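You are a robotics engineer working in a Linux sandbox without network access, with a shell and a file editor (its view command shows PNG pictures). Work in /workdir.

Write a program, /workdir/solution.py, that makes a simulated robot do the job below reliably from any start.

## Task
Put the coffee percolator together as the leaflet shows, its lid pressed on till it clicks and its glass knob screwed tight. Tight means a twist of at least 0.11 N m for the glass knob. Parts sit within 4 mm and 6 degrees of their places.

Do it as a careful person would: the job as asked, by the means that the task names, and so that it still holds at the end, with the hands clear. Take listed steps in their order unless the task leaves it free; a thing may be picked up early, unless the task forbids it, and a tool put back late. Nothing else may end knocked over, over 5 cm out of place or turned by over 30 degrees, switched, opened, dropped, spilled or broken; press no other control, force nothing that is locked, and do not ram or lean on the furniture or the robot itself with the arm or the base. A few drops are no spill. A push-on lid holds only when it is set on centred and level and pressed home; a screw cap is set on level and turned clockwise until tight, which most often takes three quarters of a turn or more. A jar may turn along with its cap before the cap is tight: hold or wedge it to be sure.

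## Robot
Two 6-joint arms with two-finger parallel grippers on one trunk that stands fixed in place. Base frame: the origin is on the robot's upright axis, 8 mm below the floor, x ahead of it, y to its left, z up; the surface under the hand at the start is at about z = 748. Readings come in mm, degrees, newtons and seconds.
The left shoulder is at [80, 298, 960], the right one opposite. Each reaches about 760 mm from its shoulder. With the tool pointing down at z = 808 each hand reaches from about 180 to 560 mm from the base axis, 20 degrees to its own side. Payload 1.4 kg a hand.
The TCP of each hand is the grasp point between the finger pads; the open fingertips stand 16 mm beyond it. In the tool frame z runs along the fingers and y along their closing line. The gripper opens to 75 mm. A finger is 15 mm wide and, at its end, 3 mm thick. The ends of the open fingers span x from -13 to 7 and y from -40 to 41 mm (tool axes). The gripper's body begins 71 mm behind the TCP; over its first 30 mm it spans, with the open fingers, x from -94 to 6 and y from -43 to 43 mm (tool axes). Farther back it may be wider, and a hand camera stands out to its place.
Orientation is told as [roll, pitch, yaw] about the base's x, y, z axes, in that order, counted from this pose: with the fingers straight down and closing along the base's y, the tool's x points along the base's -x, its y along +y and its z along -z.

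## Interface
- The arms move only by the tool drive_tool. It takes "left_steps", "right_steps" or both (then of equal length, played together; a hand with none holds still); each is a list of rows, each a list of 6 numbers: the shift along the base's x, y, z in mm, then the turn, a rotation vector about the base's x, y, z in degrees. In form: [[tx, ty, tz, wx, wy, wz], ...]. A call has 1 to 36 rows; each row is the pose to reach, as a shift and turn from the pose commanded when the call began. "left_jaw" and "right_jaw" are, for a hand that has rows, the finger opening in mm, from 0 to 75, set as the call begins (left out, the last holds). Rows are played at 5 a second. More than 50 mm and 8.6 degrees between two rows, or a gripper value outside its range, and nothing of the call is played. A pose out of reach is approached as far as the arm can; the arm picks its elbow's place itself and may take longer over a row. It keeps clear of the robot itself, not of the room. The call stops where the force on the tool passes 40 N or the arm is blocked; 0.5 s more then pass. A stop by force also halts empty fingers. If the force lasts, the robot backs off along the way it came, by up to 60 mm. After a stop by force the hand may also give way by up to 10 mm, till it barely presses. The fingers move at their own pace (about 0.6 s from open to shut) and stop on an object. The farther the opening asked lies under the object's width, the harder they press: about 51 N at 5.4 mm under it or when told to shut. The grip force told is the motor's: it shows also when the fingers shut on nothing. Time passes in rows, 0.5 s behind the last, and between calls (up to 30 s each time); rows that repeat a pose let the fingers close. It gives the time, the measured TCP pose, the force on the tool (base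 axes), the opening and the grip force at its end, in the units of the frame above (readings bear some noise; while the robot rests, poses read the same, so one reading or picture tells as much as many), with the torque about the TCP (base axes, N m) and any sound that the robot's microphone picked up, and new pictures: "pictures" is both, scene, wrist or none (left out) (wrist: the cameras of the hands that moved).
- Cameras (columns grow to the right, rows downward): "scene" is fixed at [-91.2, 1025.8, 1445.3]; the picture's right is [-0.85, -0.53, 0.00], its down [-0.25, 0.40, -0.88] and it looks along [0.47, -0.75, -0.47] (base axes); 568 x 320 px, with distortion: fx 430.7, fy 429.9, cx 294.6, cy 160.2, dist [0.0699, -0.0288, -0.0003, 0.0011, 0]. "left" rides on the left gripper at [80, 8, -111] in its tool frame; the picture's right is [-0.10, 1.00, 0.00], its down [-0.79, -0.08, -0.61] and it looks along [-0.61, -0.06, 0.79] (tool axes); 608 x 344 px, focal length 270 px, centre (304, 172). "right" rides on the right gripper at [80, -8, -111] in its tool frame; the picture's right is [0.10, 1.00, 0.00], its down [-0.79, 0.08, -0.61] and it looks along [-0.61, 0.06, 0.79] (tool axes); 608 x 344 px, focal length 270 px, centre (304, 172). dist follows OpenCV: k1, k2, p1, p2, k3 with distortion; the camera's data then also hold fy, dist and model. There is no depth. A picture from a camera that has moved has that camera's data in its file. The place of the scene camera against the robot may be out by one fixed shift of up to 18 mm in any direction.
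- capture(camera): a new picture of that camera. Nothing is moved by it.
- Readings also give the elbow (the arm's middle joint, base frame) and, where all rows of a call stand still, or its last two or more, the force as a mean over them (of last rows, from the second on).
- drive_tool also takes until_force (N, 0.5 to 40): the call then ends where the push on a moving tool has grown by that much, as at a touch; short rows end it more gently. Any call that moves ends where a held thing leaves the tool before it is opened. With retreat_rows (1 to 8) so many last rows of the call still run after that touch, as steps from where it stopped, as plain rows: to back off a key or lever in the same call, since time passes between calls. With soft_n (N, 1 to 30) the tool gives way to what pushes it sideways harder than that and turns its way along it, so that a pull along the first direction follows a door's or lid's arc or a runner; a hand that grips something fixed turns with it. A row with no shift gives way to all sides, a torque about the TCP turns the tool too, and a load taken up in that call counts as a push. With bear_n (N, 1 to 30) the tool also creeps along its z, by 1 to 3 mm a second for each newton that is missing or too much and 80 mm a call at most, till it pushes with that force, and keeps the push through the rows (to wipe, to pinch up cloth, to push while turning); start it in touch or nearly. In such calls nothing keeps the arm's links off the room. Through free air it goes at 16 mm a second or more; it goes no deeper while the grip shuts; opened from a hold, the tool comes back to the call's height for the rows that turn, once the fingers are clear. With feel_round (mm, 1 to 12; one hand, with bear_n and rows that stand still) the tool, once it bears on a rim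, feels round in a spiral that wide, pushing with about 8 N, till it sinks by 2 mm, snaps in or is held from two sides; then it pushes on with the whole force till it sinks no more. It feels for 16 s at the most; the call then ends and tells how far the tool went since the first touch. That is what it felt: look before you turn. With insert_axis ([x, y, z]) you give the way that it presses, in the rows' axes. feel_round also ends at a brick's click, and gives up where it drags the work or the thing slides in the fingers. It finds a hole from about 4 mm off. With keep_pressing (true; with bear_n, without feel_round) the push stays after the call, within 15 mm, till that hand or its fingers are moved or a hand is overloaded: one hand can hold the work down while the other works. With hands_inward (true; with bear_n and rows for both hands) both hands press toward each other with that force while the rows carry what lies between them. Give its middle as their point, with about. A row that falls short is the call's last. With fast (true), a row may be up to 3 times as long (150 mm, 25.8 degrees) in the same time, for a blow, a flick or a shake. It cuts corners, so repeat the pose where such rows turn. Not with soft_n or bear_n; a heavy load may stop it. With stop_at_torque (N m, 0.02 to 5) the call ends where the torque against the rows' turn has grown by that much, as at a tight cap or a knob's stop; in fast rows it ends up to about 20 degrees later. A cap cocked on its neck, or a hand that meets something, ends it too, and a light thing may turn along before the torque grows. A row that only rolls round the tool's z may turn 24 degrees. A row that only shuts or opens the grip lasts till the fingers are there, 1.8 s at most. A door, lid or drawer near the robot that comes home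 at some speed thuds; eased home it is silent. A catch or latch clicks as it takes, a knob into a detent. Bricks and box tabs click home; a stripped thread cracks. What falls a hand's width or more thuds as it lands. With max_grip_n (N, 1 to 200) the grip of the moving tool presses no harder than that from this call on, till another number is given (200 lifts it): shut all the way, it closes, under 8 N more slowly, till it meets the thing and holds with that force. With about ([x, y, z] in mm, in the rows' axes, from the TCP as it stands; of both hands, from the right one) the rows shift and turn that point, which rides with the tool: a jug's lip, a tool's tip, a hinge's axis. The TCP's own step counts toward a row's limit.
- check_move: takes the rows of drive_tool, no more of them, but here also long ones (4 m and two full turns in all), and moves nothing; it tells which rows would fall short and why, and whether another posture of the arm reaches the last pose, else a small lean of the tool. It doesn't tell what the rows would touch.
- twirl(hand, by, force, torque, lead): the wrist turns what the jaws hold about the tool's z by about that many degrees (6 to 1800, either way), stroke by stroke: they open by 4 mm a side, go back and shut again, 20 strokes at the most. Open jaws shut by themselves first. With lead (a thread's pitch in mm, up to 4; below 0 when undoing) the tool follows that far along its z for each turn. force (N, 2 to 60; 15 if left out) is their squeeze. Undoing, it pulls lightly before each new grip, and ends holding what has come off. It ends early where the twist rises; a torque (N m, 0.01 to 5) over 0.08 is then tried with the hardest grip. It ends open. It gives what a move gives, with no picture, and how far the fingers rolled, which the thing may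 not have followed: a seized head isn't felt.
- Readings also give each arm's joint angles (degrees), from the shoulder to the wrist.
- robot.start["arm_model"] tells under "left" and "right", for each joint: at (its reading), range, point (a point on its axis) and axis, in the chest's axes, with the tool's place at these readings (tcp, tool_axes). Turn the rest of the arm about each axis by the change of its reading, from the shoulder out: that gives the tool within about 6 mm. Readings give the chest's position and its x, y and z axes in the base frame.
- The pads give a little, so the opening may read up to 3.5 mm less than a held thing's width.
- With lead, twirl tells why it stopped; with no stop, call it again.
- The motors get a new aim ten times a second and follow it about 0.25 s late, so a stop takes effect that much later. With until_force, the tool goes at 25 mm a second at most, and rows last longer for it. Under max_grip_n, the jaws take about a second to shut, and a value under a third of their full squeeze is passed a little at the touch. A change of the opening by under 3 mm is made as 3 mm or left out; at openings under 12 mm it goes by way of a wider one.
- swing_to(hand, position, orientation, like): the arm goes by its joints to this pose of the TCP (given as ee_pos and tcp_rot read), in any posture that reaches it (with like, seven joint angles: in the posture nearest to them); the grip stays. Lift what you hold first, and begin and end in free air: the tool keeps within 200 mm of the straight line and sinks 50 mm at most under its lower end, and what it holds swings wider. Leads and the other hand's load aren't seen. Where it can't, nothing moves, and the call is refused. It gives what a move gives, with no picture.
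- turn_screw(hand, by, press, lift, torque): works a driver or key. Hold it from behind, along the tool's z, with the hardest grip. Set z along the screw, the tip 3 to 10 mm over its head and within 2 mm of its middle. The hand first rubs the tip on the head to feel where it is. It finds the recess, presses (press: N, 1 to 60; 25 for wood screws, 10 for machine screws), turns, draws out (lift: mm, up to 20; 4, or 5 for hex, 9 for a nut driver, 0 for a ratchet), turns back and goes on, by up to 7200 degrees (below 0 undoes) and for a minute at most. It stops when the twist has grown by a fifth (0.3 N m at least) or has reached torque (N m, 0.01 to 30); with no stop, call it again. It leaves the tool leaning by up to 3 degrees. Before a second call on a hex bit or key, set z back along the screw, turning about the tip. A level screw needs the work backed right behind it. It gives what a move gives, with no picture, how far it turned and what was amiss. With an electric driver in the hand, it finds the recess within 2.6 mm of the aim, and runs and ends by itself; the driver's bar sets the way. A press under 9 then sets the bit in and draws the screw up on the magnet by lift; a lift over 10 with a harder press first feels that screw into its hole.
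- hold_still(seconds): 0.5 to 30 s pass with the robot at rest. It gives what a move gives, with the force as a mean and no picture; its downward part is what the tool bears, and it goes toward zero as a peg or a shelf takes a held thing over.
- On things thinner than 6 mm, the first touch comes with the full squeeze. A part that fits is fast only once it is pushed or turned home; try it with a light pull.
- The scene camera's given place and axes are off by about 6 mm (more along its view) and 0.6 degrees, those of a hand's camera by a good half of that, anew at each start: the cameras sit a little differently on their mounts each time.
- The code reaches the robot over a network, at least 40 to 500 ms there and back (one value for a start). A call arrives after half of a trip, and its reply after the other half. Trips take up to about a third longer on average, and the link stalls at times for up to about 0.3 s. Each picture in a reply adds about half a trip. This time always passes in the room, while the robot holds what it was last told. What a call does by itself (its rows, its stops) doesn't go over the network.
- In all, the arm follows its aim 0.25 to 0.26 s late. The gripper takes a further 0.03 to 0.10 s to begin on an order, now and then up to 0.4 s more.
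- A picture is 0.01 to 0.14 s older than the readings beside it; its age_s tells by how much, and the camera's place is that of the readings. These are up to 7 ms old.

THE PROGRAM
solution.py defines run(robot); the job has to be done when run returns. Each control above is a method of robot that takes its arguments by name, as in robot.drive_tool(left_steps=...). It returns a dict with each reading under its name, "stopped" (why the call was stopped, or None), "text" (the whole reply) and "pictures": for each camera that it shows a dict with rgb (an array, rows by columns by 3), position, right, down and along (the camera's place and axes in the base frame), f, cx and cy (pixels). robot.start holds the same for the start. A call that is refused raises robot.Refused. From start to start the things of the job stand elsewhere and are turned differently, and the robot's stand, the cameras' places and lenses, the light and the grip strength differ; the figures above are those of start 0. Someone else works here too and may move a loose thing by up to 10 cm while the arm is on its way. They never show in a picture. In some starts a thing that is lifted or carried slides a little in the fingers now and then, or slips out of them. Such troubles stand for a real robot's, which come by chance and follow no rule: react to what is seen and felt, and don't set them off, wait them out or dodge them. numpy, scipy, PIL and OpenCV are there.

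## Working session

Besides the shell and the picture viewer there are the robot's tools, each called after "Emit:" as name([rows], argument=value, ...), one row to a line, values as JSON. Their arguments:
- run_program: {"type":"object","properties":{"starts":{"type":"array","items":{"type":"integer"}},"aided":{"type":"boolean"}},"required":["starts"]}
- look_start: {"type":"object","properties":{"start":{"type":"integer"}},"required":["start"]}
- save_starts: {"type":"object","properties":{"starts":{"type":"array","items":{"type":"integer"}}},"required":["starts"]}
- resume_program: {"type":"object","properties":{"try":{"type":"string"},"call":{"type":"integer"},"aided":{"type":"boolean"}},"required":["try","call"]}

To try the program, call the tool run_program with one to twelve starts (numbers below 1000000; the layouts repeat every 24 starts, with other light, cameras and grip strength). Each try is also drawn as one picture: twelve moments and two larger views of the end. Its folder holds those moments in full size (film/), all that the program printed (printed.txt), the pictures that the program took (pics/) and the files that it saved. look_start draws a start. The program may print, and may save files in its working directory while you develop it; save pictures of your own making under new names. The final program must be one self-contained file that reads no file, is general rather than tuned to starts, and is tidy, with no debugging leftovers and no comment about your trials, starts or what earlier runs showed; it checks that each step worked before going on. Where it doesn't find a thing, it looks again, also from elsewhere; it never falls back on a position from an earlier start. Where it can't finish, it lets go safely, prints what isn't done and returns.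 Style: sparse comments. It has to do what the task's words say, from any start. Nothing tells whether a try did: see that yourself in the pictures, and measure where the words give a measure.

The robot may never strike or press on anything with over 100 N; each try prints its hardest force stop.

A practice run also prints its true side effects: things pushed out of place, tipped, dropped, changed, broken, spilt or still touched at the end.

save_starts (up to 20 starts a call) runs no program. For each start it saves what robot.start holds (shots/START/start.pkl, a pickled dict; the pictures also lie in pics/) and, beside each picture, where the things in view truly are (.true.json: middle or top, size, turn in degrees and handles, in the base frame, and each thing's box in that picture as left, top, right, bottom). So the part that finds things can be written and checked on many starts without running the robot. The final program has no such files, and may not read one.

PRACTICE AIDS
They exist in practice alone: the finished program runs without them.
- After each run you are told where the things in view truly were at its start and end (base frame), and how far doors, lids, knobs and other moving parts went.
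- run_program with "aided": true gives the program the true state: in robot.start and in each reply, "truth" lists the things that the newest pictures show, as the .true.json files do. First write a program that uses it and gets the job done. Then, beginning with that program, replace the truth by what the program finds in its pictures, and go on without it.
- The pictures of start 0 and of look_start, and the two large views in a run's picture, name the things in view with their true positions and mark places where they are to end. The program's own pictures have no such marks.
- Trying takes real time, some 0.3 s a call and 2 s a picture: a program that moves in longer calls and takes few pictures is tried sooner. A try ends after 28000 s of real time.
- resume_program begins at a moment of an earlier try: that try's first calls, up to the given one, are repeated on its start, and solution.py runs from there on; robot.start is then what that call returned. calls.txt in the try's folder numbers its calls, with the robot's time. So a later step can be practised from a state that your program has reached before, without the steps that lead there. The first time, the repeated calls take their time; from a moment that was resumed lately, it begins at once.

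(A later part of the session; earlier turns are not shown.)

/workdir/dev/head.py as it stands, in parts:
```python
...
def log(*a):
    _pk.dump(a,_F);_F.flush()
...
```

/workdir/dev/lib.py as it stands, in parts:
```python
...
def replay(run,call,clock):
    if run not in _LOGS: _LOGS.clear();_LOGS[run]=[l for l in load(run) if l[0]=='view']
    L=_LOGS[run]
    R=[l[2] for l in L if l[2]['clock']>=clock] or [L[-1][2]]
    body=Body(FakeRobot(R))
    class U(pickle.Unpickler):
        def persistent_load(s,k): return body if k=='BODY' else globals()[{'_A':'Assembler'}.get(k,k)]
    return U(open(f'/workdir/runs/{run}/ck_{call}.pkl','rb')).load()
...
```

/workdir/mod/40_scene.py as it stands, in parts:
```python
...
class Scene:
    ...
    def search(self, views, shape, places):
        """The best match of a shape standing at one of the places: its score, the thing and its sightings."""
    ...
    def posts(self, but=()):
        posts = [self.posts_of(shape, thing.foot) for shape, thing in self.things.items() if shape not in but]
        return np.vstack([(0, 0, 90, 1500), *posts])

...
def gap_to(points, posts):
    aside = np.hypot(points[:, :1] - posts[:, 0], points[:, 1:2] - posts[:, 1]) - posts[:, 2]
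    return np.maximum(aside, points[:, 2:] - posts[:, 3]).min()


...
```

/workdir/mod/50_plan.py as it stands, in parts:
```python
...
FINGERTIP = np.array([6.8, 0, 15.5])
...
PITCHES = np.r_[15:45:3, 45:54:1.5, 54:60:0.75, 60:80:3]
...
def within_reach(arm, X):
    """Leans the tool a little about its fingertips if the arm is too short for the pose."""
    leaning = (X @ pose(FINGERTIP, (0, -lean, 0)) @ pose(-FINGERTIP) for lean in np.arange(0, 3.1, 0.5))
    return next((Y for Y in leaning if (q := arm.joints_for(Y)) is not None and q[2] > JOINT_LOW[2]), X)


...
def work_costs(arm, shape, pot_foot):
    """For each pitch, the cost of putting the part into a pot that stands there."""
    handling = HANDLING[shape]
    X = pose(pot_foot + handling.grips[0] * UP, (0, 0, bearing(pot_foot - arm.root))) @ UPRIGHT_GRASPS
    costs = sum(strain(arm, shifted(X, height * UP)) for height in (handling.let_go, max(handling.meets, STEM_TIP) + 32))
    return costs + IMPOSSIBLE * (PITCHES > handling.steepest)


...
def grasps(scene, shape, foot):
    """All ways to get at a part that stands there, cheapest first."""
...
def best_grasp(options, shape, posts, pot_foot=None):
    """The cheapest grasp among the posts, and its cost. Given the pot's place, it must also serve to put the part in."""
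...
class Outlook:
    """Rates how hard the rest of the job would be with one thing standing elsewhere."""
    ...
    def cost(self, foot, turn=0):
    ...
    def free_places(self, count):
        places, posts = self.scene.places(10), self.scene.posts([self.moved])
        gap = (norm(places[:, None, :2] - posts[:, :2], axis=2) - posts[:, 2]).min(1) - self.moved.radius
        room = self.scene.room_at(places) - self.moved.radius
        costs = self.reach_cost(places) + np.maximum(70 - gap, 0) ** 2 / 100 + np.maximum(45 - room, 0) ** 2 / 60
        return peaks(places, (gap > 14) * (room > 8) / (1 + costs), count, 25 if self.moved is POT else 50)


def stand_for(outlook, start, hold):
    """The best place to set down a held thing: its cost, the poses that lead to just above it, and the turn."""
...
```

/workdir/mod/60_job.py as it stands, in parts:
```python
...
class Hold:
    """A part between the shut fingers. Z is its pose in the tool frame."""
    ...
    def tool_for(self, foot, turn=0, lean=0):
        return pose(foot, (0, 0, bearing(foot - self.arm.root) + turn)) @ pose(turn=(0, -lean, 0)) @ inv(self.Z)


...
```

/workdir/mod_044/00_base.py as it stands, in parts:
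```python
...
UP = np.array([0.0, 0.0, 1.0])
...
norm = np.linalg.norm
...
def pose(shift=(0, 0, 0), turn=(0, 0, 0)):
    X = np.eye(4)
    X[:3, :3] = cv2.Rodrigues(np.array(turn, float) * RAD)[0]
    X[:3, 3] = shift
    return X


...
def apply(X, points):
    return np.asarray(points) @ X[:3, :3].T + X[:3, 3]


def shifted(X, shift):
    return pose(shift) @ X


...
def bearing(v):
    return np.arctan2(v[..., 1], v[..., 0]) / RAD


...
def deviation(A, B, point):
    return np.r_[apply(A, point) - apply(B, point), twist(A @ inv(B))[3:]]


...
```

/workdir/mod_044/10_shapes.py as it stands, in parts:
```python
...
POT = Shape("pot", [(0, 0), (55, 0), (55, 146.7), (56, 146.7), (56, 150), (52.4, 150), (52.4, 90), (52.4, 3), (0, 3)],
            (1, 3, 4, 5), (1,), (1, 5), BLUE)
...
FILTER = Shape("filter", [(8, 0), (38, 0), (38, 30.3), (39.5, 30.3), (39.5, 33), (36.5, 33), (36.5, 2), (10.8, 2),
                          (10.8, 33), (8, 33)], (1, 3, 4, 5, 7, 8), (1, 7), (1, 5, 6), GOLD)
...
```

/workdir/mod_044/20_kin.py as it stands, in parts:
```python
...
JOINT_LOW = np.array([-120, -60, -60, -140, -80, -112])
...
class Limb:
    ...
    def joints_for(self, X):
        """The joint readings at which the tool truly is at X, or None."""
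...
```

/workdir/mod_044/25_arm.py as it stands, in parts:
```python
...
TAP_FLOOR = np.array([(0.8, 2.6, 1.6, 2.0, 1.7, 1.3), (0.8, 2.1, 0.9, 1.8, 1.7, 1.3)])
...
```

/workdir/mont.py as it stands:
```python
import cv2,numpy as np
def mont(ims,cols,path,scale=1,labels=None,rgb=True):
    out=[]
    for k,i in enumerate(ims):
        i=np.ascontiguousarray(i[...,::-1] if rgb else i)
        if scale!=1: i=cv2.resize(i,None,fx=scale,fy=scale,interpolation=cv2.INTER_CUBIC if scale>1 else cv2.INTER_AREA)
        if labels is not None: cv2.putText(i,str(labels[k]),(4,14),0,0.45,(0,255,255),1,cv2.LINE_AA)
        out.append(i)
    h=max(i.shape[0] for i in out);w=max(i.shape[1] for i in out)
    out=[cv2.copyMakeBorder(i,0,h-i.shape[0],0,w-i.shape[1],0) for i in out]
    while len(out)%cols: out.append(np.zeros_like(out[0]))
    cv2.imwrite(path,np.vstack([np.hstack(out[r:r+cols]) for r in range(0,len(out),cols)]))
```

View /workdir/pics/m.png

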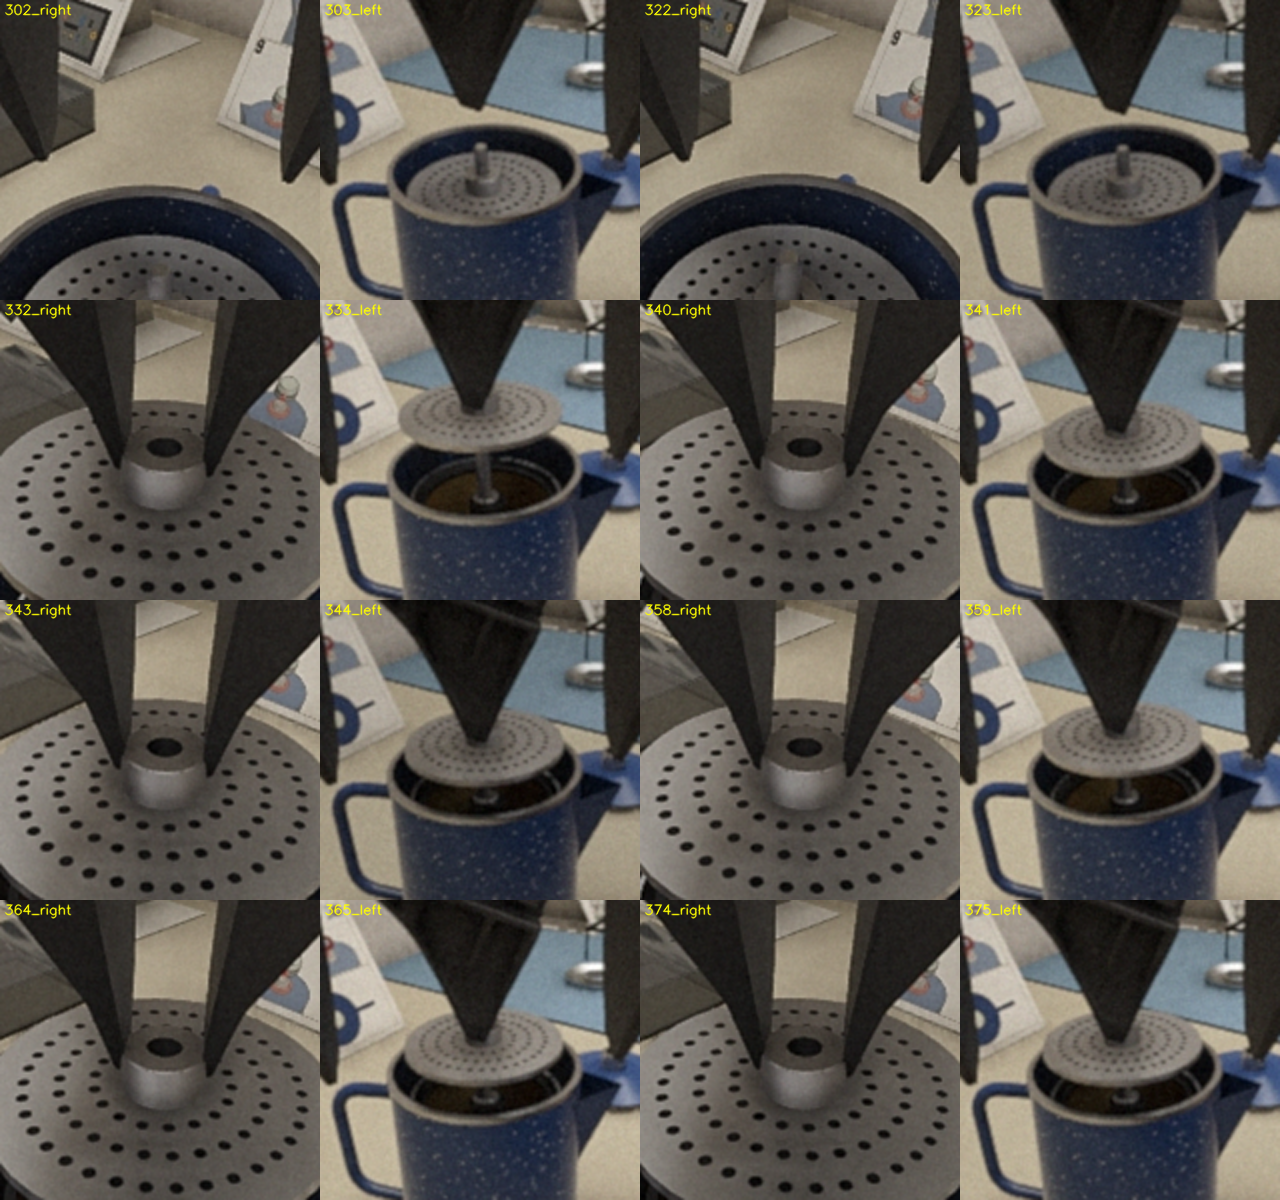

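```bash
cd /workdir; cat dev/lib.py; cat runs/044_start243/pics/259_right.json; ls runs/046_start243 | head -40; sed -n 255,290p runs/044_start243/calls.txt | cut -c1-200
```

```text
import os
os.environ['OPENBLAS_NUM_THREADS']='1'
import glob,pickle,sys,time
sys.path.insert(0,'/workdir')
from mont import mont
for _f in sorted(glob.glob('/workdir/mod/*.py')): exec(compile(open(_f).read(),_f,'exec'))
cv2.setNumThreads(1)
np.set_printoptions(precision=2,suppress=True,linewidth=190)
NAMES={'percolator pot':POT,'pump stem':STEM,'stem spring':SPRING,'coffee basket':BASKET,'mesh filter':FILTER,'spreader plate':PLATE,'percolator lid':LID,'seal ring':RING,'glass knob':KNOB}
def truths(replies):
    T={}
    for r in replies:
        for t in r.get('truth') or []:
            if t['name'] in NAMES:
                s=NAMES[t['name']];T[s]=pose(np.r_[t['centre'][:2],t['foot_top_z'][0]]-direction(t['yaw'])*12*(s is POT),(0,0,t['yaw']))
    return T
def draw(v,things,scale=1,gamma=1):
    im=cv2.resize((255*(v.rgb/255)**gamma).astype('u1'),None,fx=scale,fy=scale,interpolation=cv2.INTER_CUBIC)
    for t in things:
        Z=inv(v.X)@t.X;eye=inv(Z)[:3,3];P,_=t.shape.edges(eye,4*norm(eye)/v.f/scale**.5);x=apply(Z,P);uv=v.project(x);ok=v.clear[v.index(uv)]&(x[:,2]>20)
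        for o in things:
            if o is not t: I=inv(o.X)@t.X;ok&=~o.shape.hides(apply(I,P),apply(I,eye))
        for q in (uv[ok]+.5)*scale-.5: cv2.circle(im,tuple(np.round(q*4).astype(int)),2,(0,255,0),-1,cv2.LINE_AA,2)
    return im
def log(*a): pass
def say(*a): print(*[round(float(x),2) if isinstance(x,float) else x for x in a])
def load(run):
    f=open(sorted(glob.glob(f'/workdir/runs/{run}/log.pkl'))[-1],'rb');L=[]
    try:
        while 1: L.append(pickle.load(f))
    except (EOFError,pickle.UnpicklingError): return L
def views_of(run):
    V=[]
    L=[l for l in load(run) if l[0]=='view']
    first={h:[l for l in L if l[1]==h][0][2] for h in('left','right')}
    for l in L:
        A=[Limb(h,first[h]) for h in('left','right')]
        for a,s in zip(A,l[3]): a.errors,a.mount,a.table_tint=s
        k=l[1]=='right';v=View(l[2],A[k],A[1-k]);v.table=l[4];v.reply=l[2];v.clock=l[2]['clock']
        v.T={NAMES[t['name']]:t for t in l[2].get('truth') or [] if t['name'] in NAMES};V.append(v)
    return V
def tfoot(t,s): return np.r_[t['centre'][:2],t['foot_top_z'][0]]-direction(t['yaw'])*13*(s is POT)
def rzmap(pairs,R,Z0,Z1,step=.25,arc=100,scale=3):
    rs=np.arange(1,R,step);zs=np.arange(Z1,Z0,-step);M=np.zeros((len(zs),len(rs)));N=M+1e-9
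    for v,t in pairs:
        Z=inv(v.X)@t.X;eye=inv(Z)[:3,3]
        gx,gy=(cv2.Sobel(v.image,-1,*o,scale=1/8)/v.light[...,None] for o in((1,0),(0,1)))
        for a in bearing(eye)+np.linspace(-arc,arc,41):
            P=rs[None,:,None]*direction(a)+zs[:,None,None]*UP
            uv=v.project(apply(Z,P));n=unit(v.project(apply(Z,P+.1*direction(a+90)))-uv)
            g=[cv2.remap(x,uv.astype('f4'),None,cv2.INTER_CUBIC) for x in(gx,gy)]
            e=norm(g[0]*n[...,1:]-g[1]*n[...,:1],axis=2)-1.5*norm(g[0]*n[...,:1]+g[1]*n[...,1:],axis=2)
            ok=v.clear[v.index(uv)];M+=np.sign(e)*np.sqrt(abs(e))*ok;N=N+ok
    M=M/(N+5);im=cv2.applyColorMap((np.clip(M/M.max(),0,1)**1.5*255).astype('u1'),cv2.COLORMAP_INFERNO)[...,::-1]
    im=np.ascontiguousarray(cv2.resize(im,None,fx=scale,fy=scale));k=scale/step
    for z in range(int(Z0//5+1)*5,int(Z1),5): cv2.putText(im,str(z),(6,int((Z1-z)*k)+4),0,.35,(255,255,255));cv2.line(im,(0,int((Z1-z)*k)),(5,int((Z1-z)*k)),(255,255,255))
    for r in range(5,int(R),5): cv2.putText(im,str(r),(int((r-1)*k)-5,16),0,.35,(255,255,255));cv2.line(im,(int((r-1)*k),0),(int((r-1)*k),5),(255,255,255))
    cv2.polylines(im,[np.array([((r-1)*k+1,(Z1-z)*k+1) for r,z in pairs[0][1].shape.profile]).astype('i4')],True,(0,255,255))
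    return im
def pot_in(v,closed=False,cover=()):
    f=tfoot(v.T[POT],POT);p=Thing(CLOSED_POT if closed else POT,pose(f),(3,3,3,.4,.4,1),False,150)
    seek([v],p,cover);S=fit([v],[p],0,cover,slack=.01)
    return p,quality(S,p),p.top-150*UP-f
def true_thing(v,s,d=0): return Thing(s,pose(np.array(v.T[s]['centre'])-s.height/2*UP+d),(.3,.3,.3,2,2,1),False,s.height/2)
class FakeRobot:
    Refused=KeyError
    def __init__(s,replies): s.replies=list(replies);s.start=s.replies[0]
    def capture(s,camera):
        r=s.replies.pop(0);assert camera in r['pictures'];return r
def called(*a): pass
def show(*a): pass
def report(*a): LAST[:]=a
def checkpoint(*a): pass
def qs(found): return [(round(float(s.quality),2),s.count) for s in found]
LAST=[]
def cks(run):
    out=[]
    for line in open(f'/workdir/runs/{run}/log.txt'):
        if line.startswith('== ck'):
            w=line.split();out.append((int(w[2]),' '.join(w[3:-1]),float(w[-1])))
    return out
_LOGS={}
def replay(run,call,clock):
    if run not in _LOGS: _LOGS.clear();_LOGS[run]=[l for l in load(run) if l[0]=='view']
    L=_LOGS[run]
    R=[l[2] for l in L if l[2]['clock']>=clock] or [L[-1][2]]
    body=Body(FakeRobot(R))
    class U(pickle.Unpickler):
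        def persistent_load(s,k): return body if k=='BODY' else globals()[{'_A':'Assembler'}.get(k,k)]
    return U(open(f'/workdir/runs/{run}/ck_{call}.pkl','rb')).load()
def true_rel(reply,shape):
    T={NAMES[t['name']]:t for t in reply.get('truth') or [] if t['name'] in NAMES}
    if POT not in T or shape not in T: return None
    f=lambda t:np.r_[t['centre'][:2],t['foot_top_z'][0]]
    return f(T[shape])-f(T[POT])+13.3*direction(T[POT]['yaw']),T[shape]['tilt']
{"position": [392.1, -91.5, 1020.1], "right": [-0.5966, 0.8001, -0.0621], "down": [0.2929, 0.2891, 0.9114], "along": [0.7472, 0.5255, -0.4068], "f": 270.5, "cx": 304.0, "cy": 172.0, "age_s": 0.076}calls.txt
ck_103.pkl
ck_129.pkl
ck_140.pkl
ck_159.pkl
ck_166.pkl
ck_176.pkl
ck_203.pkl
ck_210.pkl
ck_222.pkl
ck_240.pkl
ck_269.pkl
ck_278.pkl
ck_28.pkl
ck_303.pkl
ck_309.pkl
ck_319.pkl
ck_348.pkl
ck_355.pkl
ck_367.pkl
ck_42.pkl
ck_486.pkl
ck_53.pkl
ck_63.pkl
ck_70.pkl
ck_81.pkl
film
film.png
log.pkl
log.txt
my
pics
printed.txt
solution.py
255 423.3 s capture
256 423.7 s capture
257 426.3 s drive_tool
258 427.3 s drive_tool
259 428.8 s drive_tool
260 431.0 s drive_tool
261 433.2 s drive_tool
262 434.8 s drive_tool
263 435.0 s capture
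264 435.4 s capture
265 437.4 s drive_tool
266 440.0 s drive_tool
267 441.1 s drive_tool
268 442.5 s drive_tool
269 443.7 s drive_tool
270 444.9 s drive_tool
271 446.8 s drive_tool
272 448.6 s drive_tool
273 449.8 s drive_tool
274 451.0 s drive_tool
275 452.2 s drive_tool
276 454.3 s drive_tool
277 455.3 s drive_tool
278 456.9 s drive_tool
279 459.0 s drive_tool
280 461.2 s drive_tool
281 462.8 s drive_tool
282 463.2 s capture
283 463.6 s capture
284 465.6 s drive_tool
285 468.2 s drive_tool
286 469.4 s drive_tool
287 471.2 s drive_tool
288 473.1 s drive_tool
289 475.3 s drive_tool
290 478.0 s drive_tool
```

```bash
cd /workdir; ./L 046_start243 | grep -v pick | head -90
```

```text
table 735.99 handle 27 ([571.0,-86.0,812.0],[737.0,887.0],yaw,28.0,tilt,0)
== ck 28 pot 44.5
rearrange? pot 107.66 0.07
pot right cost 0.07 pitch 39.0 h 128 t 44.5
 grip 3.6 49.4
 stand 26.3 [500. -30. 749.99] -10.84 2
#3 confirm [(.79,406)] [-1.85 1.1 3.02] ([508.0,-25.0,812.0],[737.0,887.0],yaw,20.0,tilt,0)
== ck 42 stem 86.3
stem left cost 2.84 pitch 51.0 h 128 t 86.3
 grip 6.8 44.0
== ck 53 over pot 113.5
#6#7 held stem [-3.8 -3.1 172.4] t0.5 [(.82,100 .73,337 .74,162)] T[-4.5 -2.5 172. ] t0 
== ck 63 settle 126.6
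#8#9 seat stem [-1.1 1.2 4.2] t0.1 [(.75,46 .67,30)] T[-0.5 1.5 4. ] t0 
== ck 70 spring 141.4
spring right cost 1.84 pitch 33.0 h 9 t 141.4
 lying 0.41 0.5 27.12 ([428.0,-134.0,747.0],[737.0,757.0],yaw,-141.0,tilt,0)
 grip 13.2 12.2
== ck 81 over pot 164.6
#12#13 held spri [1.7 -0.9 186.6] t0.9 [(.87,249 .73,37 .68,377 .51,14)] T[4.5 1.5 185. ] t1 T[-0.5 1.5 4. ] t0
#14#15 held spri [2.1 3.2 166. ] t0.6 [(.82,310 .76,36 .67,368 .83,17)] T[2.5 4.5 167. ] t1 T[-0.5 1.5 4. ] t0
#16#17 held spri [-0.2 1.9 168.4] t0.4 [(.83,320 .73,35 .67,377 .68,17)] T[-0.5 2.5 169. ] t0 T[-0.5 1.5 4. ] t0
#18#19 held spri [-2.4 0.9 145.2] t3.4 [(.81,368 .82,36 .67,360 .87,18)] T[-2.5 1.5 146. ] t3 T[-1.5 1.5 4. ] t0
== ck 103 settle 188.1
#20#21 seat stem [-1.8 0.5 4. ] t0.0 [(.73,53 .71,30)] T[-1.5 0.5 4. ] t0 
 grip 6.6 41.5
#22#23 seat stem [0.1 -1.3 3.9] t0.1 [(.66,62 .69,30)] T[0.5 -0.5 4. ] t0 
== ck 129 basket 225.3
basket left cost 1.84 pitch 33.0 h 18 t 225.3
 grip 14.0 38.5
== ck 140 over pot 252.7
#26#27 held bask [1.9 -3. 189.4] t1.2 [(.86,103 .61,372 .76,350 .76,226)] T[1.5 -2.5 190. ] t1 T[0.5 -0.5 4. ] t0
#28#29 held bask [-1.6 -2.2 165.7] t0.5 [(.77,187 .62,370 .76,312 .8,221)] T[-2.5 -1.5 166. ] t0 T[0.5 -0.5 4. ] t0
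#30#31 held bask [0.6 -1.3 166.1] t0.5 [(.79,182 .62,370 .77,313 .78,218)] T[-0.5 -0.5 166. ] t1 T[0.5 -0.5 4. ] t0
#32#33 held bask [-1.2 0. 150.3] t1.4 [(.76,264 .58,373 .8,312 .78,216)] T[-1.5 -0.5 149. ] t1 T[-0.5 -0.5 4. ] t0
== ck 159 settle 273.7
#34#35 seat bask [-1.4 -0.1 92.5] t0.1 [(.77,296 .73,120)] T[-1.5 -0.5 90. ] t0 
#36#37 stem stem [-1.5 0.2 4.7] t0.0 [(.63,25 .61,22)] T[-1.5 0.5 4. ] t0 
== ck 166 filter 288.3
filter left cost 2.83 pitch 36.0 h 13 t 288.3
 grip 21.6 28.6
== ck 176 over pot 313.1
#40#41 held filt [1.3 -4.4 193.1] t1.5 [(.55,135 .76,403 .78,378 .74,227)] T[0.5 -3.5 191. ] t1 T[-1.5 0.5 4. ] t0
#42#43 held filt [-2.8 -0.4 164.6] t0.8 [(.77,276 .77,401 .79,328 .71,217)] T[-3.5 -0.5 165. ] t0 T[-1.5 0.5 4. ] t0
#44#45 held filt [-0.6 0.2 167.7] t0.9 [(.77,251 .76,403 .79,328 .72,221)] T[-1.5 0.5 168. ] t1 T[-1.5 0.5 4. ] t0
#46#47 held filt [-1.6 1. 156. ] t0.4 [(.78,288 .74,402 .78,328 .68,215)] T[-2.5 1.5 156. ] t1 T[-1.5 0.5 4. ] t0
#48#49 held filt [-0.6 -0.4 134.9] t0.1 [(.74,297 .76,352 .77,326 .68,179)] T[-1.5 0.5 135. ] t0 T[-1.5 0.5 4. ] t0
#50#51 held filt [-2.9 1.5 120.2] t1.5 [(.74,354 .78,317 .78,346 .79,162)] T[-2.5 1.5 119. ] t2 T[-1.5 0.5 4. ] t0
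== ck 203 settle 342.0
#52#53 seat filt [-2.3 1.1 90.1] t1.0 [(.67,255 .74,86)] T[-2.5 0.5 93. ] t0 
#54#55 stem stem [-1.5 0.2 4.6] t0.0 [(.67,26 .69,24)] T[-1.5 0.5 4. ] t0 
== ck 210 plate 356.9
plate right cost 4.18 pitch 39.0 h 5 t 356.9
 grip 19.4 39.9
== ck 222 over pot 379.9
#59#60 held plat [-0.9 -2.7 183.8] t0.4 [(.78,168 .81,266 .66,335 .64,156)] T[-1.5 -2.5 185. ] t0 T[-1.5 0.5 4. ] t0
#61#62 held plat [-1.2 0.7 163.9] t1.0 [(.76,256 .82,271 .67,311 .6,154)] T[-1.5 0.5 164. ] t1 T[-1.5 0.5 4. ] t0
#63#64 held plat [-0.9 0.3 164.4] t1.0 [(.75,254 .83,271 .67,311 .59,155)] T[-0.5 0.5 164. ] t1 T[-1.5 0.5 4. ] t0
#65#66 held plat [-2.7 -0.9 149.2] t2.4 [(.77,371 .87,270 .64,361 .53,149)] T[-2.5 -0.5 146. ] t3 T[-1.5 -0.5 4. ] t0
== ck 240 settle 398.9
#67#68 seat plat [-1.2 0.5 132.3] t0.9 [(.79,194 .68,92)] T[-1.5 0.5 130. ] t0 
#69#70 stem stem [2. -3.9 4.2] t0.0 [(.45,17 .64,16)] T[-1.5 0.5 4. ] t0 
 grip 6.6 40.0
#71#72 seat plat [-0.7 -0.9 132.9] t0.2 [(.8,205 .67,92)] T[-0.5 -0.5 130. ] t0 
#73#74 stem stem [-1.5 -0.7 3.6] t0.0 [(.43,16 .63,16)] T[-1.5 -1.5 4. ] t0 
== ck 269 lid 439.2
lid right cost 0.35 pitch 27.0 h 22 t 439.2
 grip 24.6 36.8
== ck 278 over pot 458.8
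#77#78 held lid [-0.9 -1.6 181.1] t0.8 [(.77,63 .77,225 .68,317 .67,176)] T[-1.5 -1.5 181. ] t1 
#79#80 held lid [1.6 0.9 159.4] t5.1 [(.71,116 .82,228 .7,283 .77,167)] T[-0.5 0.5 154. ] t5 
#81#82 held lid [3.9 1.2 160. ] t5.4 [(.7,109 .82,227 .68,285 .74,166)] T[1.5 0.5 154. ] t5 
#83#84 held lid [3.3 2. 160. ] t5.5 [(.71,109 .82,227 .7,284 .74,165)] T[1.5 0.5 154. ] t5 
 press 10 [-0.3,-0.2,7.3] 
 press 16 [-0.9,-1.0,12.7] 
 ! 300 heard: snap
 press 22 [-0.3,-1.6,18.8] snap
== ck 303 settle 489.0
#85#86 seat lid [0.4 1.5 142.1] t0.5 [(.79,202 .48,143)] T[-0.5 0.5 142. ] t0 
== ck 309 seal ring 497.1
seal ring right cost 0.35 pitch 27.0 h 2 t 497.1
 grip 36.8 0.8
== ck 319 over pot 518.2
#89#90 held seal [2.9 -3.3 208.4] t0.9 [(.77,187 .49,209 .69,335 .54,68)] T[2.5 -2.5 208. ] t1 
#91#92 held seal [-0.9 1.3 184.4] t1.1 [(.76,164 .49,209 .73,290 .56,65)] T[-1.5 2.5 184. ] t1 
#93#94 held seal [1.1 -0.5 184.8] t0.4 [(.81,161 .49,208 .75,296 .56,66)] T[0.5 0.5 185. ] t1 
#95#96 held seal [0.5 0.3 185.7] t0.3 [(.8,148 .49,207 .75,298 .57,68)] T[-0.5 0.5 186. ] t1 
== ck 348 settle 551.9
#97#98 seat seal [-0.3 0.1 161.5] t0.4 [(.61,96 .55,45)] T[0.5 -0.5 162. ] t0 
#99#100 seat seal [-0.2 0.2 161.1] t3.1 [(.51,103 .63,44)] T[0.5 -0.5 162. ] t0 
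```

```bash
cd /workdir
cat > dev/seatstat.py <<'E'
import re,glob,numpy as np,collections
np.set_printoptions(precision=1,suppress=True,linewidth=200)
D=collections.defaultdict(list)
for f in sorted(glob.glob('/workdir/runs/0[34]*/log.txt')):
    if int(f.split('/')[3][:3])<36: continue
    last=None;L=open(f).read().split('\n')
    for i,l in enumerate(L):
        m=re.search(r' (seat|stem) (\w+) \[(.*?)\] t([\d.]+) (\[.*?\]) T\[(.*?)\] t(\d+)',l)
        if not m: continue
        if m[1]=='seat' and ' seat '+m[2] in L[i+1]: continue
        e=np.array(m[3].split(),float);t=np.array(m[6].split(),float)
        key=m[2] if m[1]=='seat' else 'stem/'+last
        if m[1]=='seat': last=m[2]
        D[key].append((*(e-t),float(m[4]),int(m[7]),*t,f.split('/')[3]))
for k,v in D.items():
    a=np.array([x[:-1] for x in v]);r=np.hypot(a[:,0],a[:,1])
    print(k,len(a),'xy err pct',np.percentile(r,[50,90,97,100]),'z',np.percentile(a[:,2],[0,10,50,90,100]),'tilt',np.percentile(a[:,3],[50,90,100]),'true z',collections.Counter(a[:,7].tolist()).most_common(6))
E
python3 dev/seatstat.py
```

```text
stem 66 xy err pct [1.1 2.4 2.9 3. ] z [-0.8 -0.3  0.1  0.6  1.1] tilt [0.1 0.3 0.4] true z [(4.0, 66)]
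bask 36 xy err pct [1.5 4.9 7.5 8. ] z [-1.  -0.   2.5 54.8 61.9] tilt [0.9 6.6 9.9] true z [(90.0, 21), (70.0, 11), (71.0, 2), (75.0, 1), (72.0, 1)]
stem/bask 25 xy err pct [0.9 4.3 6.7 8.4] z [-6.3 -2.5  0.   0.7  0.8] tilt [0. 0. 0.] true z [(4.0, 22), (8.0, 2), (10.0, 1)]
filt 20 xy err pct [1.  2.6 3.6 4. ] z [-3.9 -3.4 -1.7 -0.2 41.7] tilt [0.8 1.8 2.1] true z [(93.0, 19), (92.0, 1)]
stem/filt 20 xy err pct [1.1 1.5 1.9 2.4] z [-0.8 -0.4  0.   0.4  0.6] tilt [0. 0. 0.] true z [(4.0, 20)]
plat 24 xy err pct [0.9 1.9 2.4 2.5] z [-1.1 -0.8  0.   2.4  2.9] tilt [0.9 1.1 1.3] true z [(130.0, 20), (129.0, 4)]
stem/plat 24 xy err pct [1.5 3.1 4.7 5.6] z [-0.5 -0.4  0.   0.6  0.6] tilt [0. 0. 0.] true z [(4.0, 24)]
lid 24 xy err pct [1.7 2.8 3.6 4.8] z [-3.1 -1.8 -0.2  2.3 33.1] tilt [0.3 0.6 3.8] true z [(142.0, 19), (143.0, 5)]
seal 38 xy err pct [  1.2  45.4 142.6 142.7] z [ -1.8  -0.8   7.7  95.6 213.6] tilt [ 4.8 18.9 34.8] true z [(162.0, 21), (163.0, 6), (-8.0, 4), (161.0, 3), (164.0, 1), (159.0, 1)]
knob 183 xy err pct [1.6 2.5 3.2 6. ] z [-3.  -2.2 -1.6 -0.4 39.4] tilt [ 0.5  0.9 13.5] true z [(171.0, 23), (170.0, 22), (174.0, 21), (176.0, 20), (175.0, 20), (172.0, 20)]
```

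```bash
cd /workdir; ls -t dev | head -40 | tr '\n' ' '; cat dev/ed.py dev/ringonly.py dev/stop.py dev/sp.py; tail -25 runs/039_*/solution.py | head -40
```

```text
seatstat.py a.py b.py sp.py mkds.py springset.py ringonly.py raw.py unused.py stop.py head.py helix.py lib.py e8.py spring.py e7.py errfit3.py e6.py errfit2.py errfit.py truecam.py t1.py picks.py bias.py ed.py old_job.txt plan_draw.py plan_test.py e5.py e4.py e3.py e2.py e0.py e1.py r15.py lag.py layouts.py sh.py taps.py x6.py def sub(f,a,b,n=1):
    import glob
    f=glob.glob('/workdir/mod/%s*'%f)[0] if f[0].isdigit() else f
    s=open(f).read(); assert s.count(a)>=1,(f,a); assert n==0 or s.count(a)==n,(f,a,s.count(a)); open(f,'w').write(s.replace(a,b))
_fp=_A.fit_part
def _stop(self,shape):
    if shape is KNOB: raise SystemExit
    if shape in (LID,RING): _fp(self,shape)
_A.fit_part=_stop
_r2=run
def run(robot):
    try: _r2(robot)
    except SystemExit: pass
_fp=_A.fit_part
def _stop(self,shape):
    if shape is LID: raise SystemExit
    _fp(self,shape)
_A.fit_part=_stop
_r2=run
def run(robot):
    try: _r2(robot)
    except SystemExit: pass
from dev.lib import *
def mk(l,first):
    A=[Limb(h,first[h]) for h in('left','right')]
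    for a,s in zip(A,l[3]): a.errors,a.mount,a.table_tint=s
    k=l[1]=='right';v=View(l[2],A[k],A[1-k]);v.table=l[4];v.reply=l[2];v.clock=l[2]['clock']
    v.T={NAMES[t['name']]:t for t in l[2].get('truth') or [] if t['name'] in NAMES};return v
def crop(v,c,r=30,k=4,im=None):
    u=v.pixels(np.array(c));im=v.rgb if im is None else im
    return cv2.resize(cv2.getRectSubPix(im,(2*r,2*r),tuple(map(float,u.round()))),None,fx=k,fy=k,interpolation=cv2.INTER_CUBIC)[::-1,::-1].copy()
def ds(kind):
    for f in sorted(glob.glob(f'/workdir/ds/{kind}_*.pkl')): yield pickle.load(open(f,'rb'))
        if _N.get(t['name']) is shape: return t['centre'],t['foot_top_z'],'yaw',t['yaw'],'tilt',t['tilt']

def qs(found): return [(round(float(s.quality),2),s.count) for s in found]
def report(job,tag,views,pot,part,found):
    for v in views: show(v,[pot,part],tag)
    rel=inv(pot.X)@part.X
    say(' '+tag,part.shape.name[:4],rel[:3,3].round(1),'t%.1f'%tilt(rel),qs(found),true_rel(job,part.shape),true_rel(job,STEM) if tag=='held' and part.shape in(SPRING,BASKET,FILTER,PLATE) else '')
def finish(job):
    say('END',[s.name for s in job.done],job.body.reply['clock'],_C[0])
_A=Assembler
Arm.adrift=False
def _make(robot):
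    import os
    if robot.start['clock']>0:
        job=restore(robot,open('/workdir/resume.txt').read().strip())
        job.body.call('hold_still',seconds=.5);job.fetched=set(job.fetched)
        return job
    return _A(robot)
_run=run
def run(robot):
    global Assembler
    Assembler=_make
    try: _run(robot)
    except Exception:
        import traceback;say(traceback.format_exc());raise
```

```bash
cd /workdir; grep -h "seat bask\|stem stem" runs/04[0-6]*/log.txt | sed -e 's/  */ /g' -e 's/#[0-9]*//g' | grep -A1 "seat bask" | grep -v '^--' | cut -c1-110 | head -64; ./L 046_start249 | tail -32
```

```text
 seat bask [-1.7 1. 92.5] t0.2 [(0.82, 294), (0.8, 102)] T[-2.9 0.7 90. ] t0 
 stem stem [0.5 1.9 4.2] t0.0 [(0.72, 26), (0.46, 21)] T[-1.9 0.7 4. ] t0 
 seat bask [-0.5 -1.1 89. ] t0.5 [(0.75, 322), (0.77, 107)] T[-0.7 -0.9 90. ] t0 
 stem stem [-1.2 -0.8 3.4] t0.0 [(0.56, 23), (0.68, 24)] T[-0.7 -0.9 4. ] t0 
 seat bask [-1.4 1.1 90.1] t0.5 [(0.85, 295), (0.79, 115)] T[-1.1 1.3 90. ] t0 
 stem stem [-1.6 1.5 4. ] t0.0 [(0.59, 20), (0.69, 24)] T[-1.1 1.3 4. ] t0 
 seat bask [ 0.2 -1.5 92.6] t0.2 [(0.83, 305), (0.69, 106)] T[-0.2 -1.6 90. ] t0 
 stem stem [ 0.5 -1. 4.5] t0.0 [(0.67, 24), (0.65, 22)] T[-0.2 -1.6 4. ] t0 
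 seat bask [-0.8 -0.2 89.9] t0.1 [(0.81, 292), (0.83, 115)] T[-1.1 -0.7 90. ] t0 
 stem stem [-1.3 -0. 3.9] t0.0 [(0.68, 26), (0.78, 24)] T[-2.1 -0.7 4. ] t0 
 seat bask [-1.2 -0.7 92.2] t0.9 [(0.72, 283), (0.69, 100)] T[-2.2 -0.8 90. ] t0 
 stem stem [-1.9 -1.2 4.3] t0.0 [(0.67, 28), (0.86, 22)] T[-1.2 -0.8 4. ] t0 
 seat bask [-0.7 1.7 90.1] t0.5 [(0.69, 315), (0.83, 94)] T[-1. 1.2 90. ] t0 
 stem stem [-0.4 1.5 4.1] t0.0 [(0.64, 22), (0.72, 22)] T[-1. 1.2 4. ] t0 
 seat bask [-0.5 -0.1 91.6] t1.0 [(0.69, 283), (0.66, 120)] T[-1. 1.2 90. ] t0 
 stem stem [-1.1 0.9 4.4] t0.0 [(0.62, 24), (0.69, 24)] T[-1. 1.2 4. ] t0 
 seat bask [-1.6 -0.8 91.5] t1.0 [(0.78, 321), (0.6, 119)] T[-1.3 -0. 90. ] t0 
 stem stem [-1.3 0.5 4.6] t0.0 [(0.78, 20), (0.48, 23)] T[-1.3 -0. 4. ] t0 
 seat bask [-1.4 -0.1 92.5] t0.1 [(0.77, 296), (0.73, 120)] T[-1.5 -0.5 90. ] t0 
 stem stem [-1.5 0.2 4.7] t0.0 [(0.63, 25), (0.61, 22)] T[-1.5 0.5 4. ] t0 
 seat bask [-1.5 0.1 92.9] t0.3 [(0.86, 349), (0.72, 104)] T[-2.3 1.2 90. ] t0 
 stem stem [-1.3 0.6 4.8] t0.0 [(0.7, 22), (0.59, 22)] T[-2.3 1.2 4. ] t0 
 seat bask [-1.6 0.3 90.3] t0.4 [(0.81, 313), (0.75, 114)] T[-0.7 0.5 90. ] t0 
 stem stem [-1. 1.3 3.9] t0.0 [(0.72, 22), (0.68, 24)] T[-0.7 0.5 4. ] t0 
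 seat bask [ 0.1 0.2 89.2] t0.9 [(0.71, 302), (0.68, 95)] T[-0.6 0.4 90. ] t0 
 stem stem [-0.1 0.2 3.6] t0.0 [(0.53, 25), (0.64, 22)] T[-1.6 0.4 4. ] t0 
 seat bask [ 0.7 0.3 91. ] t0.3 [(0.64, 288), (0.77, 118)] T[-1.7 -1. 90. ] t0 
 stem stem [0.5 0.4 4.4] t0.0 [(0.76, 26), (0.65, 24)] T[-1.7 0. 4. ] t0 
 seat bask [-2.4 0.3 87.6] t0.3 [(0.42, 300), (0.44, 89)] T[-0.8 -0.7 70. ] t0 
 seat bask [-1. -1.5 91.9] t3.5 [(0.37, 362), (0.43, 102)] T[-0.8 -0.7 70. ] t0 
 seat bask [ 0.9 -1.8 114.1] t3.2 [(0.37, 429), (0.57, 196)] T[-0.8 -0.7 70. ] t0 
 seat bask [ 0.1 -1.6 117. ] t2.3 [(0.41, 426), (0.47, 200)] T[-0.8 -0.7 70. ] t0 
 seat bask [ -1.3 2.1 124.7] t8.5 [(0.39, 455), (0.4, 199)] T[-0.8 -0.7 70. ] t0 
 seat bask [ 0.5 -0.3 89.1] t0.3 [(0.39, 324), (0.43, 92)] T[-0.8 -0.7 70. ] t0 
 seat bask [-2.5 -1.9 70.7] t6.6 [(0.55, 266), (0.91, 44)] T[-0.8 -0.7 70. ] t0 
 seat bask [ 0.2 -0.9 115.1] t5.4 [(0.35, 408), (0.52, 196)] T[-0.8 -0.7 70. ] t0 
 seat bask [ -0.8 -3.1 116.8] t3.7 [(0.38, 426), (0.57, 199)] T[-0.8 -0.7 70. ] t0 
 seat bask [ -2.4 1.4 124.8] t5.0 [(0.4, 440), (0.41, 202)] T[-0.8 -0.7 70. ] t0 
 seat bask [-0.6 -0.9 89.4] t0.7 [(0.4, 330), (0.46, 93)] T[-0.8 -0.7 70. ] t0 
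 seat bask [-3.1 -2.9 71.7] t7.4 [(0.5, 268), (0.9, 46)] T[-0.8 -0.7 70. ] t0 
 seat bask [ -1.3 -3.7 115.4] t4.1 [(0.36, 424), (0.61, 197)] T[-0.8 -0.7 70. ] t0 
 seat bask [ -1.5 -3.4 117.1] t2.9 [(0.38, 431), (0.56, 199)] T[-0.8 -0.7 70. ] t0 
 seat bask [ -2.1 1.1 124.4] t4.7 [(0.41, 440), (0.44, 201)] T[-0.8 -0.7 70. ] t0 
 seat bask [-0.3 -2. 89.7] t0.5 [(0.37, 349), (0.43, 97)] T[-0.8 -0.7 70. ] t0 
 seat bask [-2.3 -1.8 71.2] t6.2 [(0.53, 271), (0.9, 46)] T[-0.8 -0.7 70. ] t0 
 seat bask [ -0.2 -3. 115.9] t4.4 [(0.36, 431), (0.6, 195)] T[-0.8 -0.7 70. ] t0 
 seat bask [ -0.2 -1.9 116.5] t3.6 [(0.37, 429), (0.61, 196)] T[-0.8 -0.7 70. ] t0 
 seat bask [ -2.8 -2.6 119.4] t3.2 [(0.36, 436), (0.49, 205)] T[-0.8 -0.7 70. ] t0 
 seat bask [-0.8 -2. 87.7] t0.5 [(0.37, 324), (0.48, 87)] T[-0.8 -0.7 70. ] t0 
 seat bask [-2.7 -2.3 71.5] t6.3 [(0.5, 266), (0.86, 47)] T[-0.8 -0.7 70. ] t0 
 seat bask [ -0.6 -3.2 116.3] t5.3 [(0.36, 429), (0.6, 196)] T[-0.8 -0.7 70. ] t0 
 seat bask [ -0.9 -2.4 117.1] t3.9 [(0.37, 429), (0.62, 196)] T[-0.8 -0.7 70. ] t0 
 seat bask [ -0.3 0.9 123.3] t4.8 [(0.39, 450), (0.45, 200)] T[-0.8 -0.7 70. ] t0 
 seat bask [-0.8 1.8 91.3] t0.6 [(0.64, 304), (0.77, 75)] T[-1.4 1.1 90. ] t0 
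 stem stem [0.7 1.2 3.6] t0.0 [(0.57, 24), (0.55, 23)] T[-1.4 1.1 4. ] t0 
== ck 101 basket 161.7
basket left cost 0.23 pitch 24.0 h 18 t 161.7
#21 pick [(.73,438)] [0.88 -0.57 0.96] [19.23 -16.02 -49.87]
#22 pick [(.72,439 .61,436)] [1.67 -0.69 0.55] [1.39 -0.14 0.24]
 grip 13.1 36.8
== ck 113 over pot 186.3
#23#24 held bask [-0.2 -2.6 187. ] t1.2 [(.79,148 .78,376 .68,298 .82,197)] T[-2.3 -1.8 187. ] t1 T[-0.3 1.2 4. ] t0
#25#26 held bask [2. 0.7 167.2] t0.1 [(.76,227 .78,375 .7,277 .85,192)] T[0.7 1.2 167. ] t1 T[-0.3 1.2 4. ] t0
#27#28 held bask [-1.1 1.4 149.8] t2.5 [(.76,273 .75,376 .71,278 .84,188)] T[-1.3 1.2 148. ] t3 T[-1.3 1.2 4. ] t0
== ck 126 settle 198.0
#29#30 seat bask [-1.5 0.1 92.9] t0.3 [(.86,349 .72,104)] T[-2.3 1.2 90. ] t0 
#31#32 stem stem [-1.3 0.6 4.8] t0.0 [(.7,22 .59,22)] T[-2.3 1.2 4. ] t0 
== ck 131 filter 203.8
rearrange? filter 1144.18 30.29
SETBACK the filter is out of reach
table 734.51 handle 177 ([473.0,201.0,810.0],[735.0,885.0],yaw,179.0,tilt,0)
== ck 157 filter 241.9
rearrange? filter 1142.93 30.0
SETBACK the filter is out of reach
table 734.13 handle 177 ([473.0,201.0,810.0],[735.0,885.0],yaw,179.0,tilt,0)
== ck 181 filter 278.9
rearrange? filter 1142.25 30.43
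SETBACK the filter is out of reach
table 733.97 handle 177 ([473.0,201.0,810.0],[735.0,885.0],yaw,179.0,tilt,0)
== ck 205 filter 312.7
rearrange? filter 1142.55 30.11
SETBACK the filter is out of reach
table 734.02 handle 180 ([473.0,201.0,810.0],[735.0,885.0],yaw,179.0,tilt,0)
== ck 229 filter 349.3
rearrange? filter 1143.58 29.73
SETBACK the filter is out of reach
END [stem,spring,basket] 349.3 229
```

```bash
cd /workdir; cat > dev/a.py <<'E'
from dev.lib import *
j=replay('046_start249',131,203.8);sc=j.scene
for s,t in sc.things.items(): print(s.name,t.foot)
print(sc.handle)
t=sc.things[FILTER]
op=grasps(sc,FILTER,t.foot)
print(len(op))
for g in op[:40:3]:
    print(g.arm.name,round(g.cost,1),PITCHES[g.pitch],bearing(g.X[:3,2]).round(),gap_to(g.points,sc.posts([FILTER])).round(),work_costs(g.arm,FILTER,sc.things[POT].foot)[g.pitch].round())
e,g=best_grasp(op,FILTER,sc.posts([FILTER]));print(e,g.arm.name,PITCHES[g.pitch],bearing(g.X[:3,2]))
o=Outlook(sc,FILTER);h=Hold(g.arm,t,g.X,g.height)
print(o.free_places(12))
print([o.cost(p).round() for p in o.free_places(12)])
print(stand_for(o,shifted(g.X,14*UP),h))
E
python3 -m dev.a
```

```text
lid [542.22  33.13 734.6 ]
filter [222.16 318.51 734.54]
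seal ring [354.61 286.03 734.52]
plate [641.61 251.64 734.42]
knob [418.77  93.06 734.57]
pot [485.83 203.17 734.55]
174.75859602115094
118
right 30.3 48.0 111.0 52.0 2021.0
right 31.2 55.5 123.0 33.0 1000.0
right 32.5 54.75 123.0 34.0 1000.0
right 33.6 51.0 111.0 50.0 1006.0
right 34.2 54.0 123.0 35.0 1000.0
right 37.9 39.0 99.0 61.0 2395.0
right 38.7 48.0 99.0 55.0 2021.0
right 39.3 54.75 111.0 46.0 1000.0
right 42.2 56.25 111.0 44.0 1000.0
right 44.1 51.0 123.0 37.0 1006.0
right 46.5 57.0 111.0 44.0 1000.0
right 47.7 42.0 111.0 46.0 2219.0
right 51.1 49.5 123.0 39.0 1012.0
right 53.2 55.5 99.0 56.0 1000.0
30.292435432905883 right 48.0 111.30862054690901
[array([450.  , 370.  , 734.55]), array([410.  , 400.  , 734.55]), array([390.  , 450.  , 734.55]), array([500.  , 360.  , 734.55]), array([440.  , 440.  , 734.55]), array([360.  , 490.  , 734.55]), array([360.  , 410.  , 734.55]), array([420.  , 490.  , 734.55]), array([390.  , 530.  , 734.55]), array([470.  , 500.  , 734.55]), array([330.  , 450.  , 734.55]), array([440.  , 540.  , 734.55])]
[np.float64(9.0), np.float64(10.0), np.float64(13.0), np.float64(11.0), np.float64(14.0), np.float64(16.0), np.float64(18.0), np.float64(18.0), np.float64(21.0), np.float64(21.0), np.float64(25.0), np.float64(24.0)]
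(3000, None, 0)
```

```bash
cd /workdir; cat > dev/b.py <<'E'
from dev.ed import sub
sub('50','''    def free_places(self, count):
        places, posts = self.scene.places(10), self.scene.posts([self.moved])
''','''    def free_places(self, arm, count):
        places, posts = self.scene.places(10), self.scene.posts([self.moved])
        places = places[norm((places - arm.root)[:, :2], axis=1) < 670]
''')
sub('50','outlook.free_places(40 if','outlook.free_places(arm, 40 if')
# reach guard
sub('50','''def within_reach(arm, X):
    """Leans the tool a little about its fingertips if the arm is too short for the pose."""
    leaning = (X @ pose(FINGERTIP, (0, -lean, 0)) @ pose(-FINGERTIP) for lean in np.arange(0, 3.1, 0.5))
    return next((Y for Y in leaning if (q := arm.joints_for(Y)) is not None and q[2] > JOINT_LOW[2]), X)
''','''def within_reach(arm, X, pivot=FINGERTIP, most=3, spare=0):
    """Leans the tool a little about the pivot if the elbow would otherwise not have this many degrees to spare."""
    leaning = (X @ pose(pivot, (0, -lean, 0)) @ pose(-pivot) for lean in np.arange(0, most + 0.1, 0.5))
    return next((Y for Y in leaning if (q := arm.joints_for(Y)) is not None and q[2] > JOINT_LOW[2] + spare), X)
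''')
sub('70','''            goal = hold.tool_for(apply(pot.X, aim) + gap * rising, lean=lean)
''','''            goal = within_reach(arm, hold.tool_for(apply(pot.X, aim) + gap * rising, lean=lean), hold.foot, 8, 4)
''')
sub('25','''        self.tap_floor += 0.2 * (TAP_FLOOR - self.tap_floor)
        for _ in range(12):
            q, error = self.q, deviation(goal, self.tool, point) / allowed
            if abs(error).max() < 1:
                return True
''','''        self.tap_floor += 0.2 * (TAP_FLOOR - self.tap_floor)
        astray = norm(deviation(goal, self.tool, point)[:3]) + 8
        for _ in range(12):
            q, error = self.q, deviation(goal, self.tool, point) / allowed
            if abs(error).max() < 1 or norm((error * allowed)[:3]) > astray:
                return
''')
sub('25','''            self.tap_floor = np.minimum(self.tap_floor, TAP_FLOOR + 1.3)
        return False
''','''            self.tap_floor = np.minimum(self.tap_floor, TAP_FLOOR + 1.3)
''')
E
python3 -m dev.b; grep -n "nudge(" mod/*; sed -i 's/o.free_places(12)/o.free_places(g.arm,12)/g' dev/a.py; python3 -m dev.a | tail -22
```

```text
mod/25_arm.py:127:    def nudge(self, goal, point, allowed, push=None):
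mod/60_job.py:181:            arm.nudge(goal, FINGERTIP, (1.2, 1.2, 1, 1.5, 1.5, 5))
mod/70_assemble.py:107:        arm.nudge(X, FINGERTIP, (0.8, 0.8, 1.2, 1, 1, 6))
mod/70_assemble.py:136:            arm.nudge(goal, hold.foot, (0.45, 0.45, 2, 1.2, 1.2, 8))
mod/70_assemble.py:169:        hold.arm.nudge(hold.tool_for(pot.top + aim + (4 - POT_HEIGHT) * UP + 4 * hold.rising), hold.foot, (0.5, 0.5, 2, 1, 1, 8))
mod/70_assemble.py:286:            arm.nudge(hold.tool_for(knob.foot + 1.5 * UP, now), hold.foot, (1, 1, 1.5, 2, 2, 8))
right 37.9 39.0 99.0 61.0 2395.0
right 38.7 48.0 99.0 55.0 2021.0
right 39.3 54.75 111.0 46.0 1000.0
right 42.2 56.25 111.0 44.0 1000.0
right 44.1 51.0 123.0 37.0 1006.0
right 46.5 57.0 111.0 44.0 1000.0
right 47.7 42.0 111.0 46.0 2219.0
right 51.1 49.5 123.0 39.0 1012.0
right 53.2 55.5 99.0 56.0 1000.0
30.292435432905883 right 48.0 111.30862054690901
[array([360.  , 150.  , 734.55]), array([320.  , 180.  , 734.55]), array([300.  , 230.  , 734.55]), array([270.  , 270.  , 734.55]), array([280.  , 320.  , 734.55]), array([230.  , 300.  , 734.55])]
[np.float64(10.0), np.float64(25.0), np.float64(55.0), np.float64(1084.0), np.float64(1076.0), np.float64(1134.0)]
(np.float64(41.673254922732156), [array([[  0.24,  -0.93,  -0.27, 209.14],
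       [ -0.62,  -0.36,   0.69, 253.96],
       [ -0.74,   0.  ,  -0.67, 955.98],
       [  0.  ,   0.  ,   0.  ,   1.  ]]), array([[ -0.37,  -0.83,   0.41, 356.06],
       [ -0.56,   0.55,   0.62, 144.09],
       [ -0.74,   0.  ,  -0.67, 955.98],
       [  0.  ,   0.  ,   0.  ,   1.  ]]), array([[ -0.37,  -0.83,   0.41, 356.06],
       [ -0.56,   0.55,   0.62, 144.09],
       [ -0.74,   0.  ,  -0.67, 776.98],
       [  0.  ,   0.  ,   0.  ,   1.  ]])], np.float64(-54.9986880728888))
```

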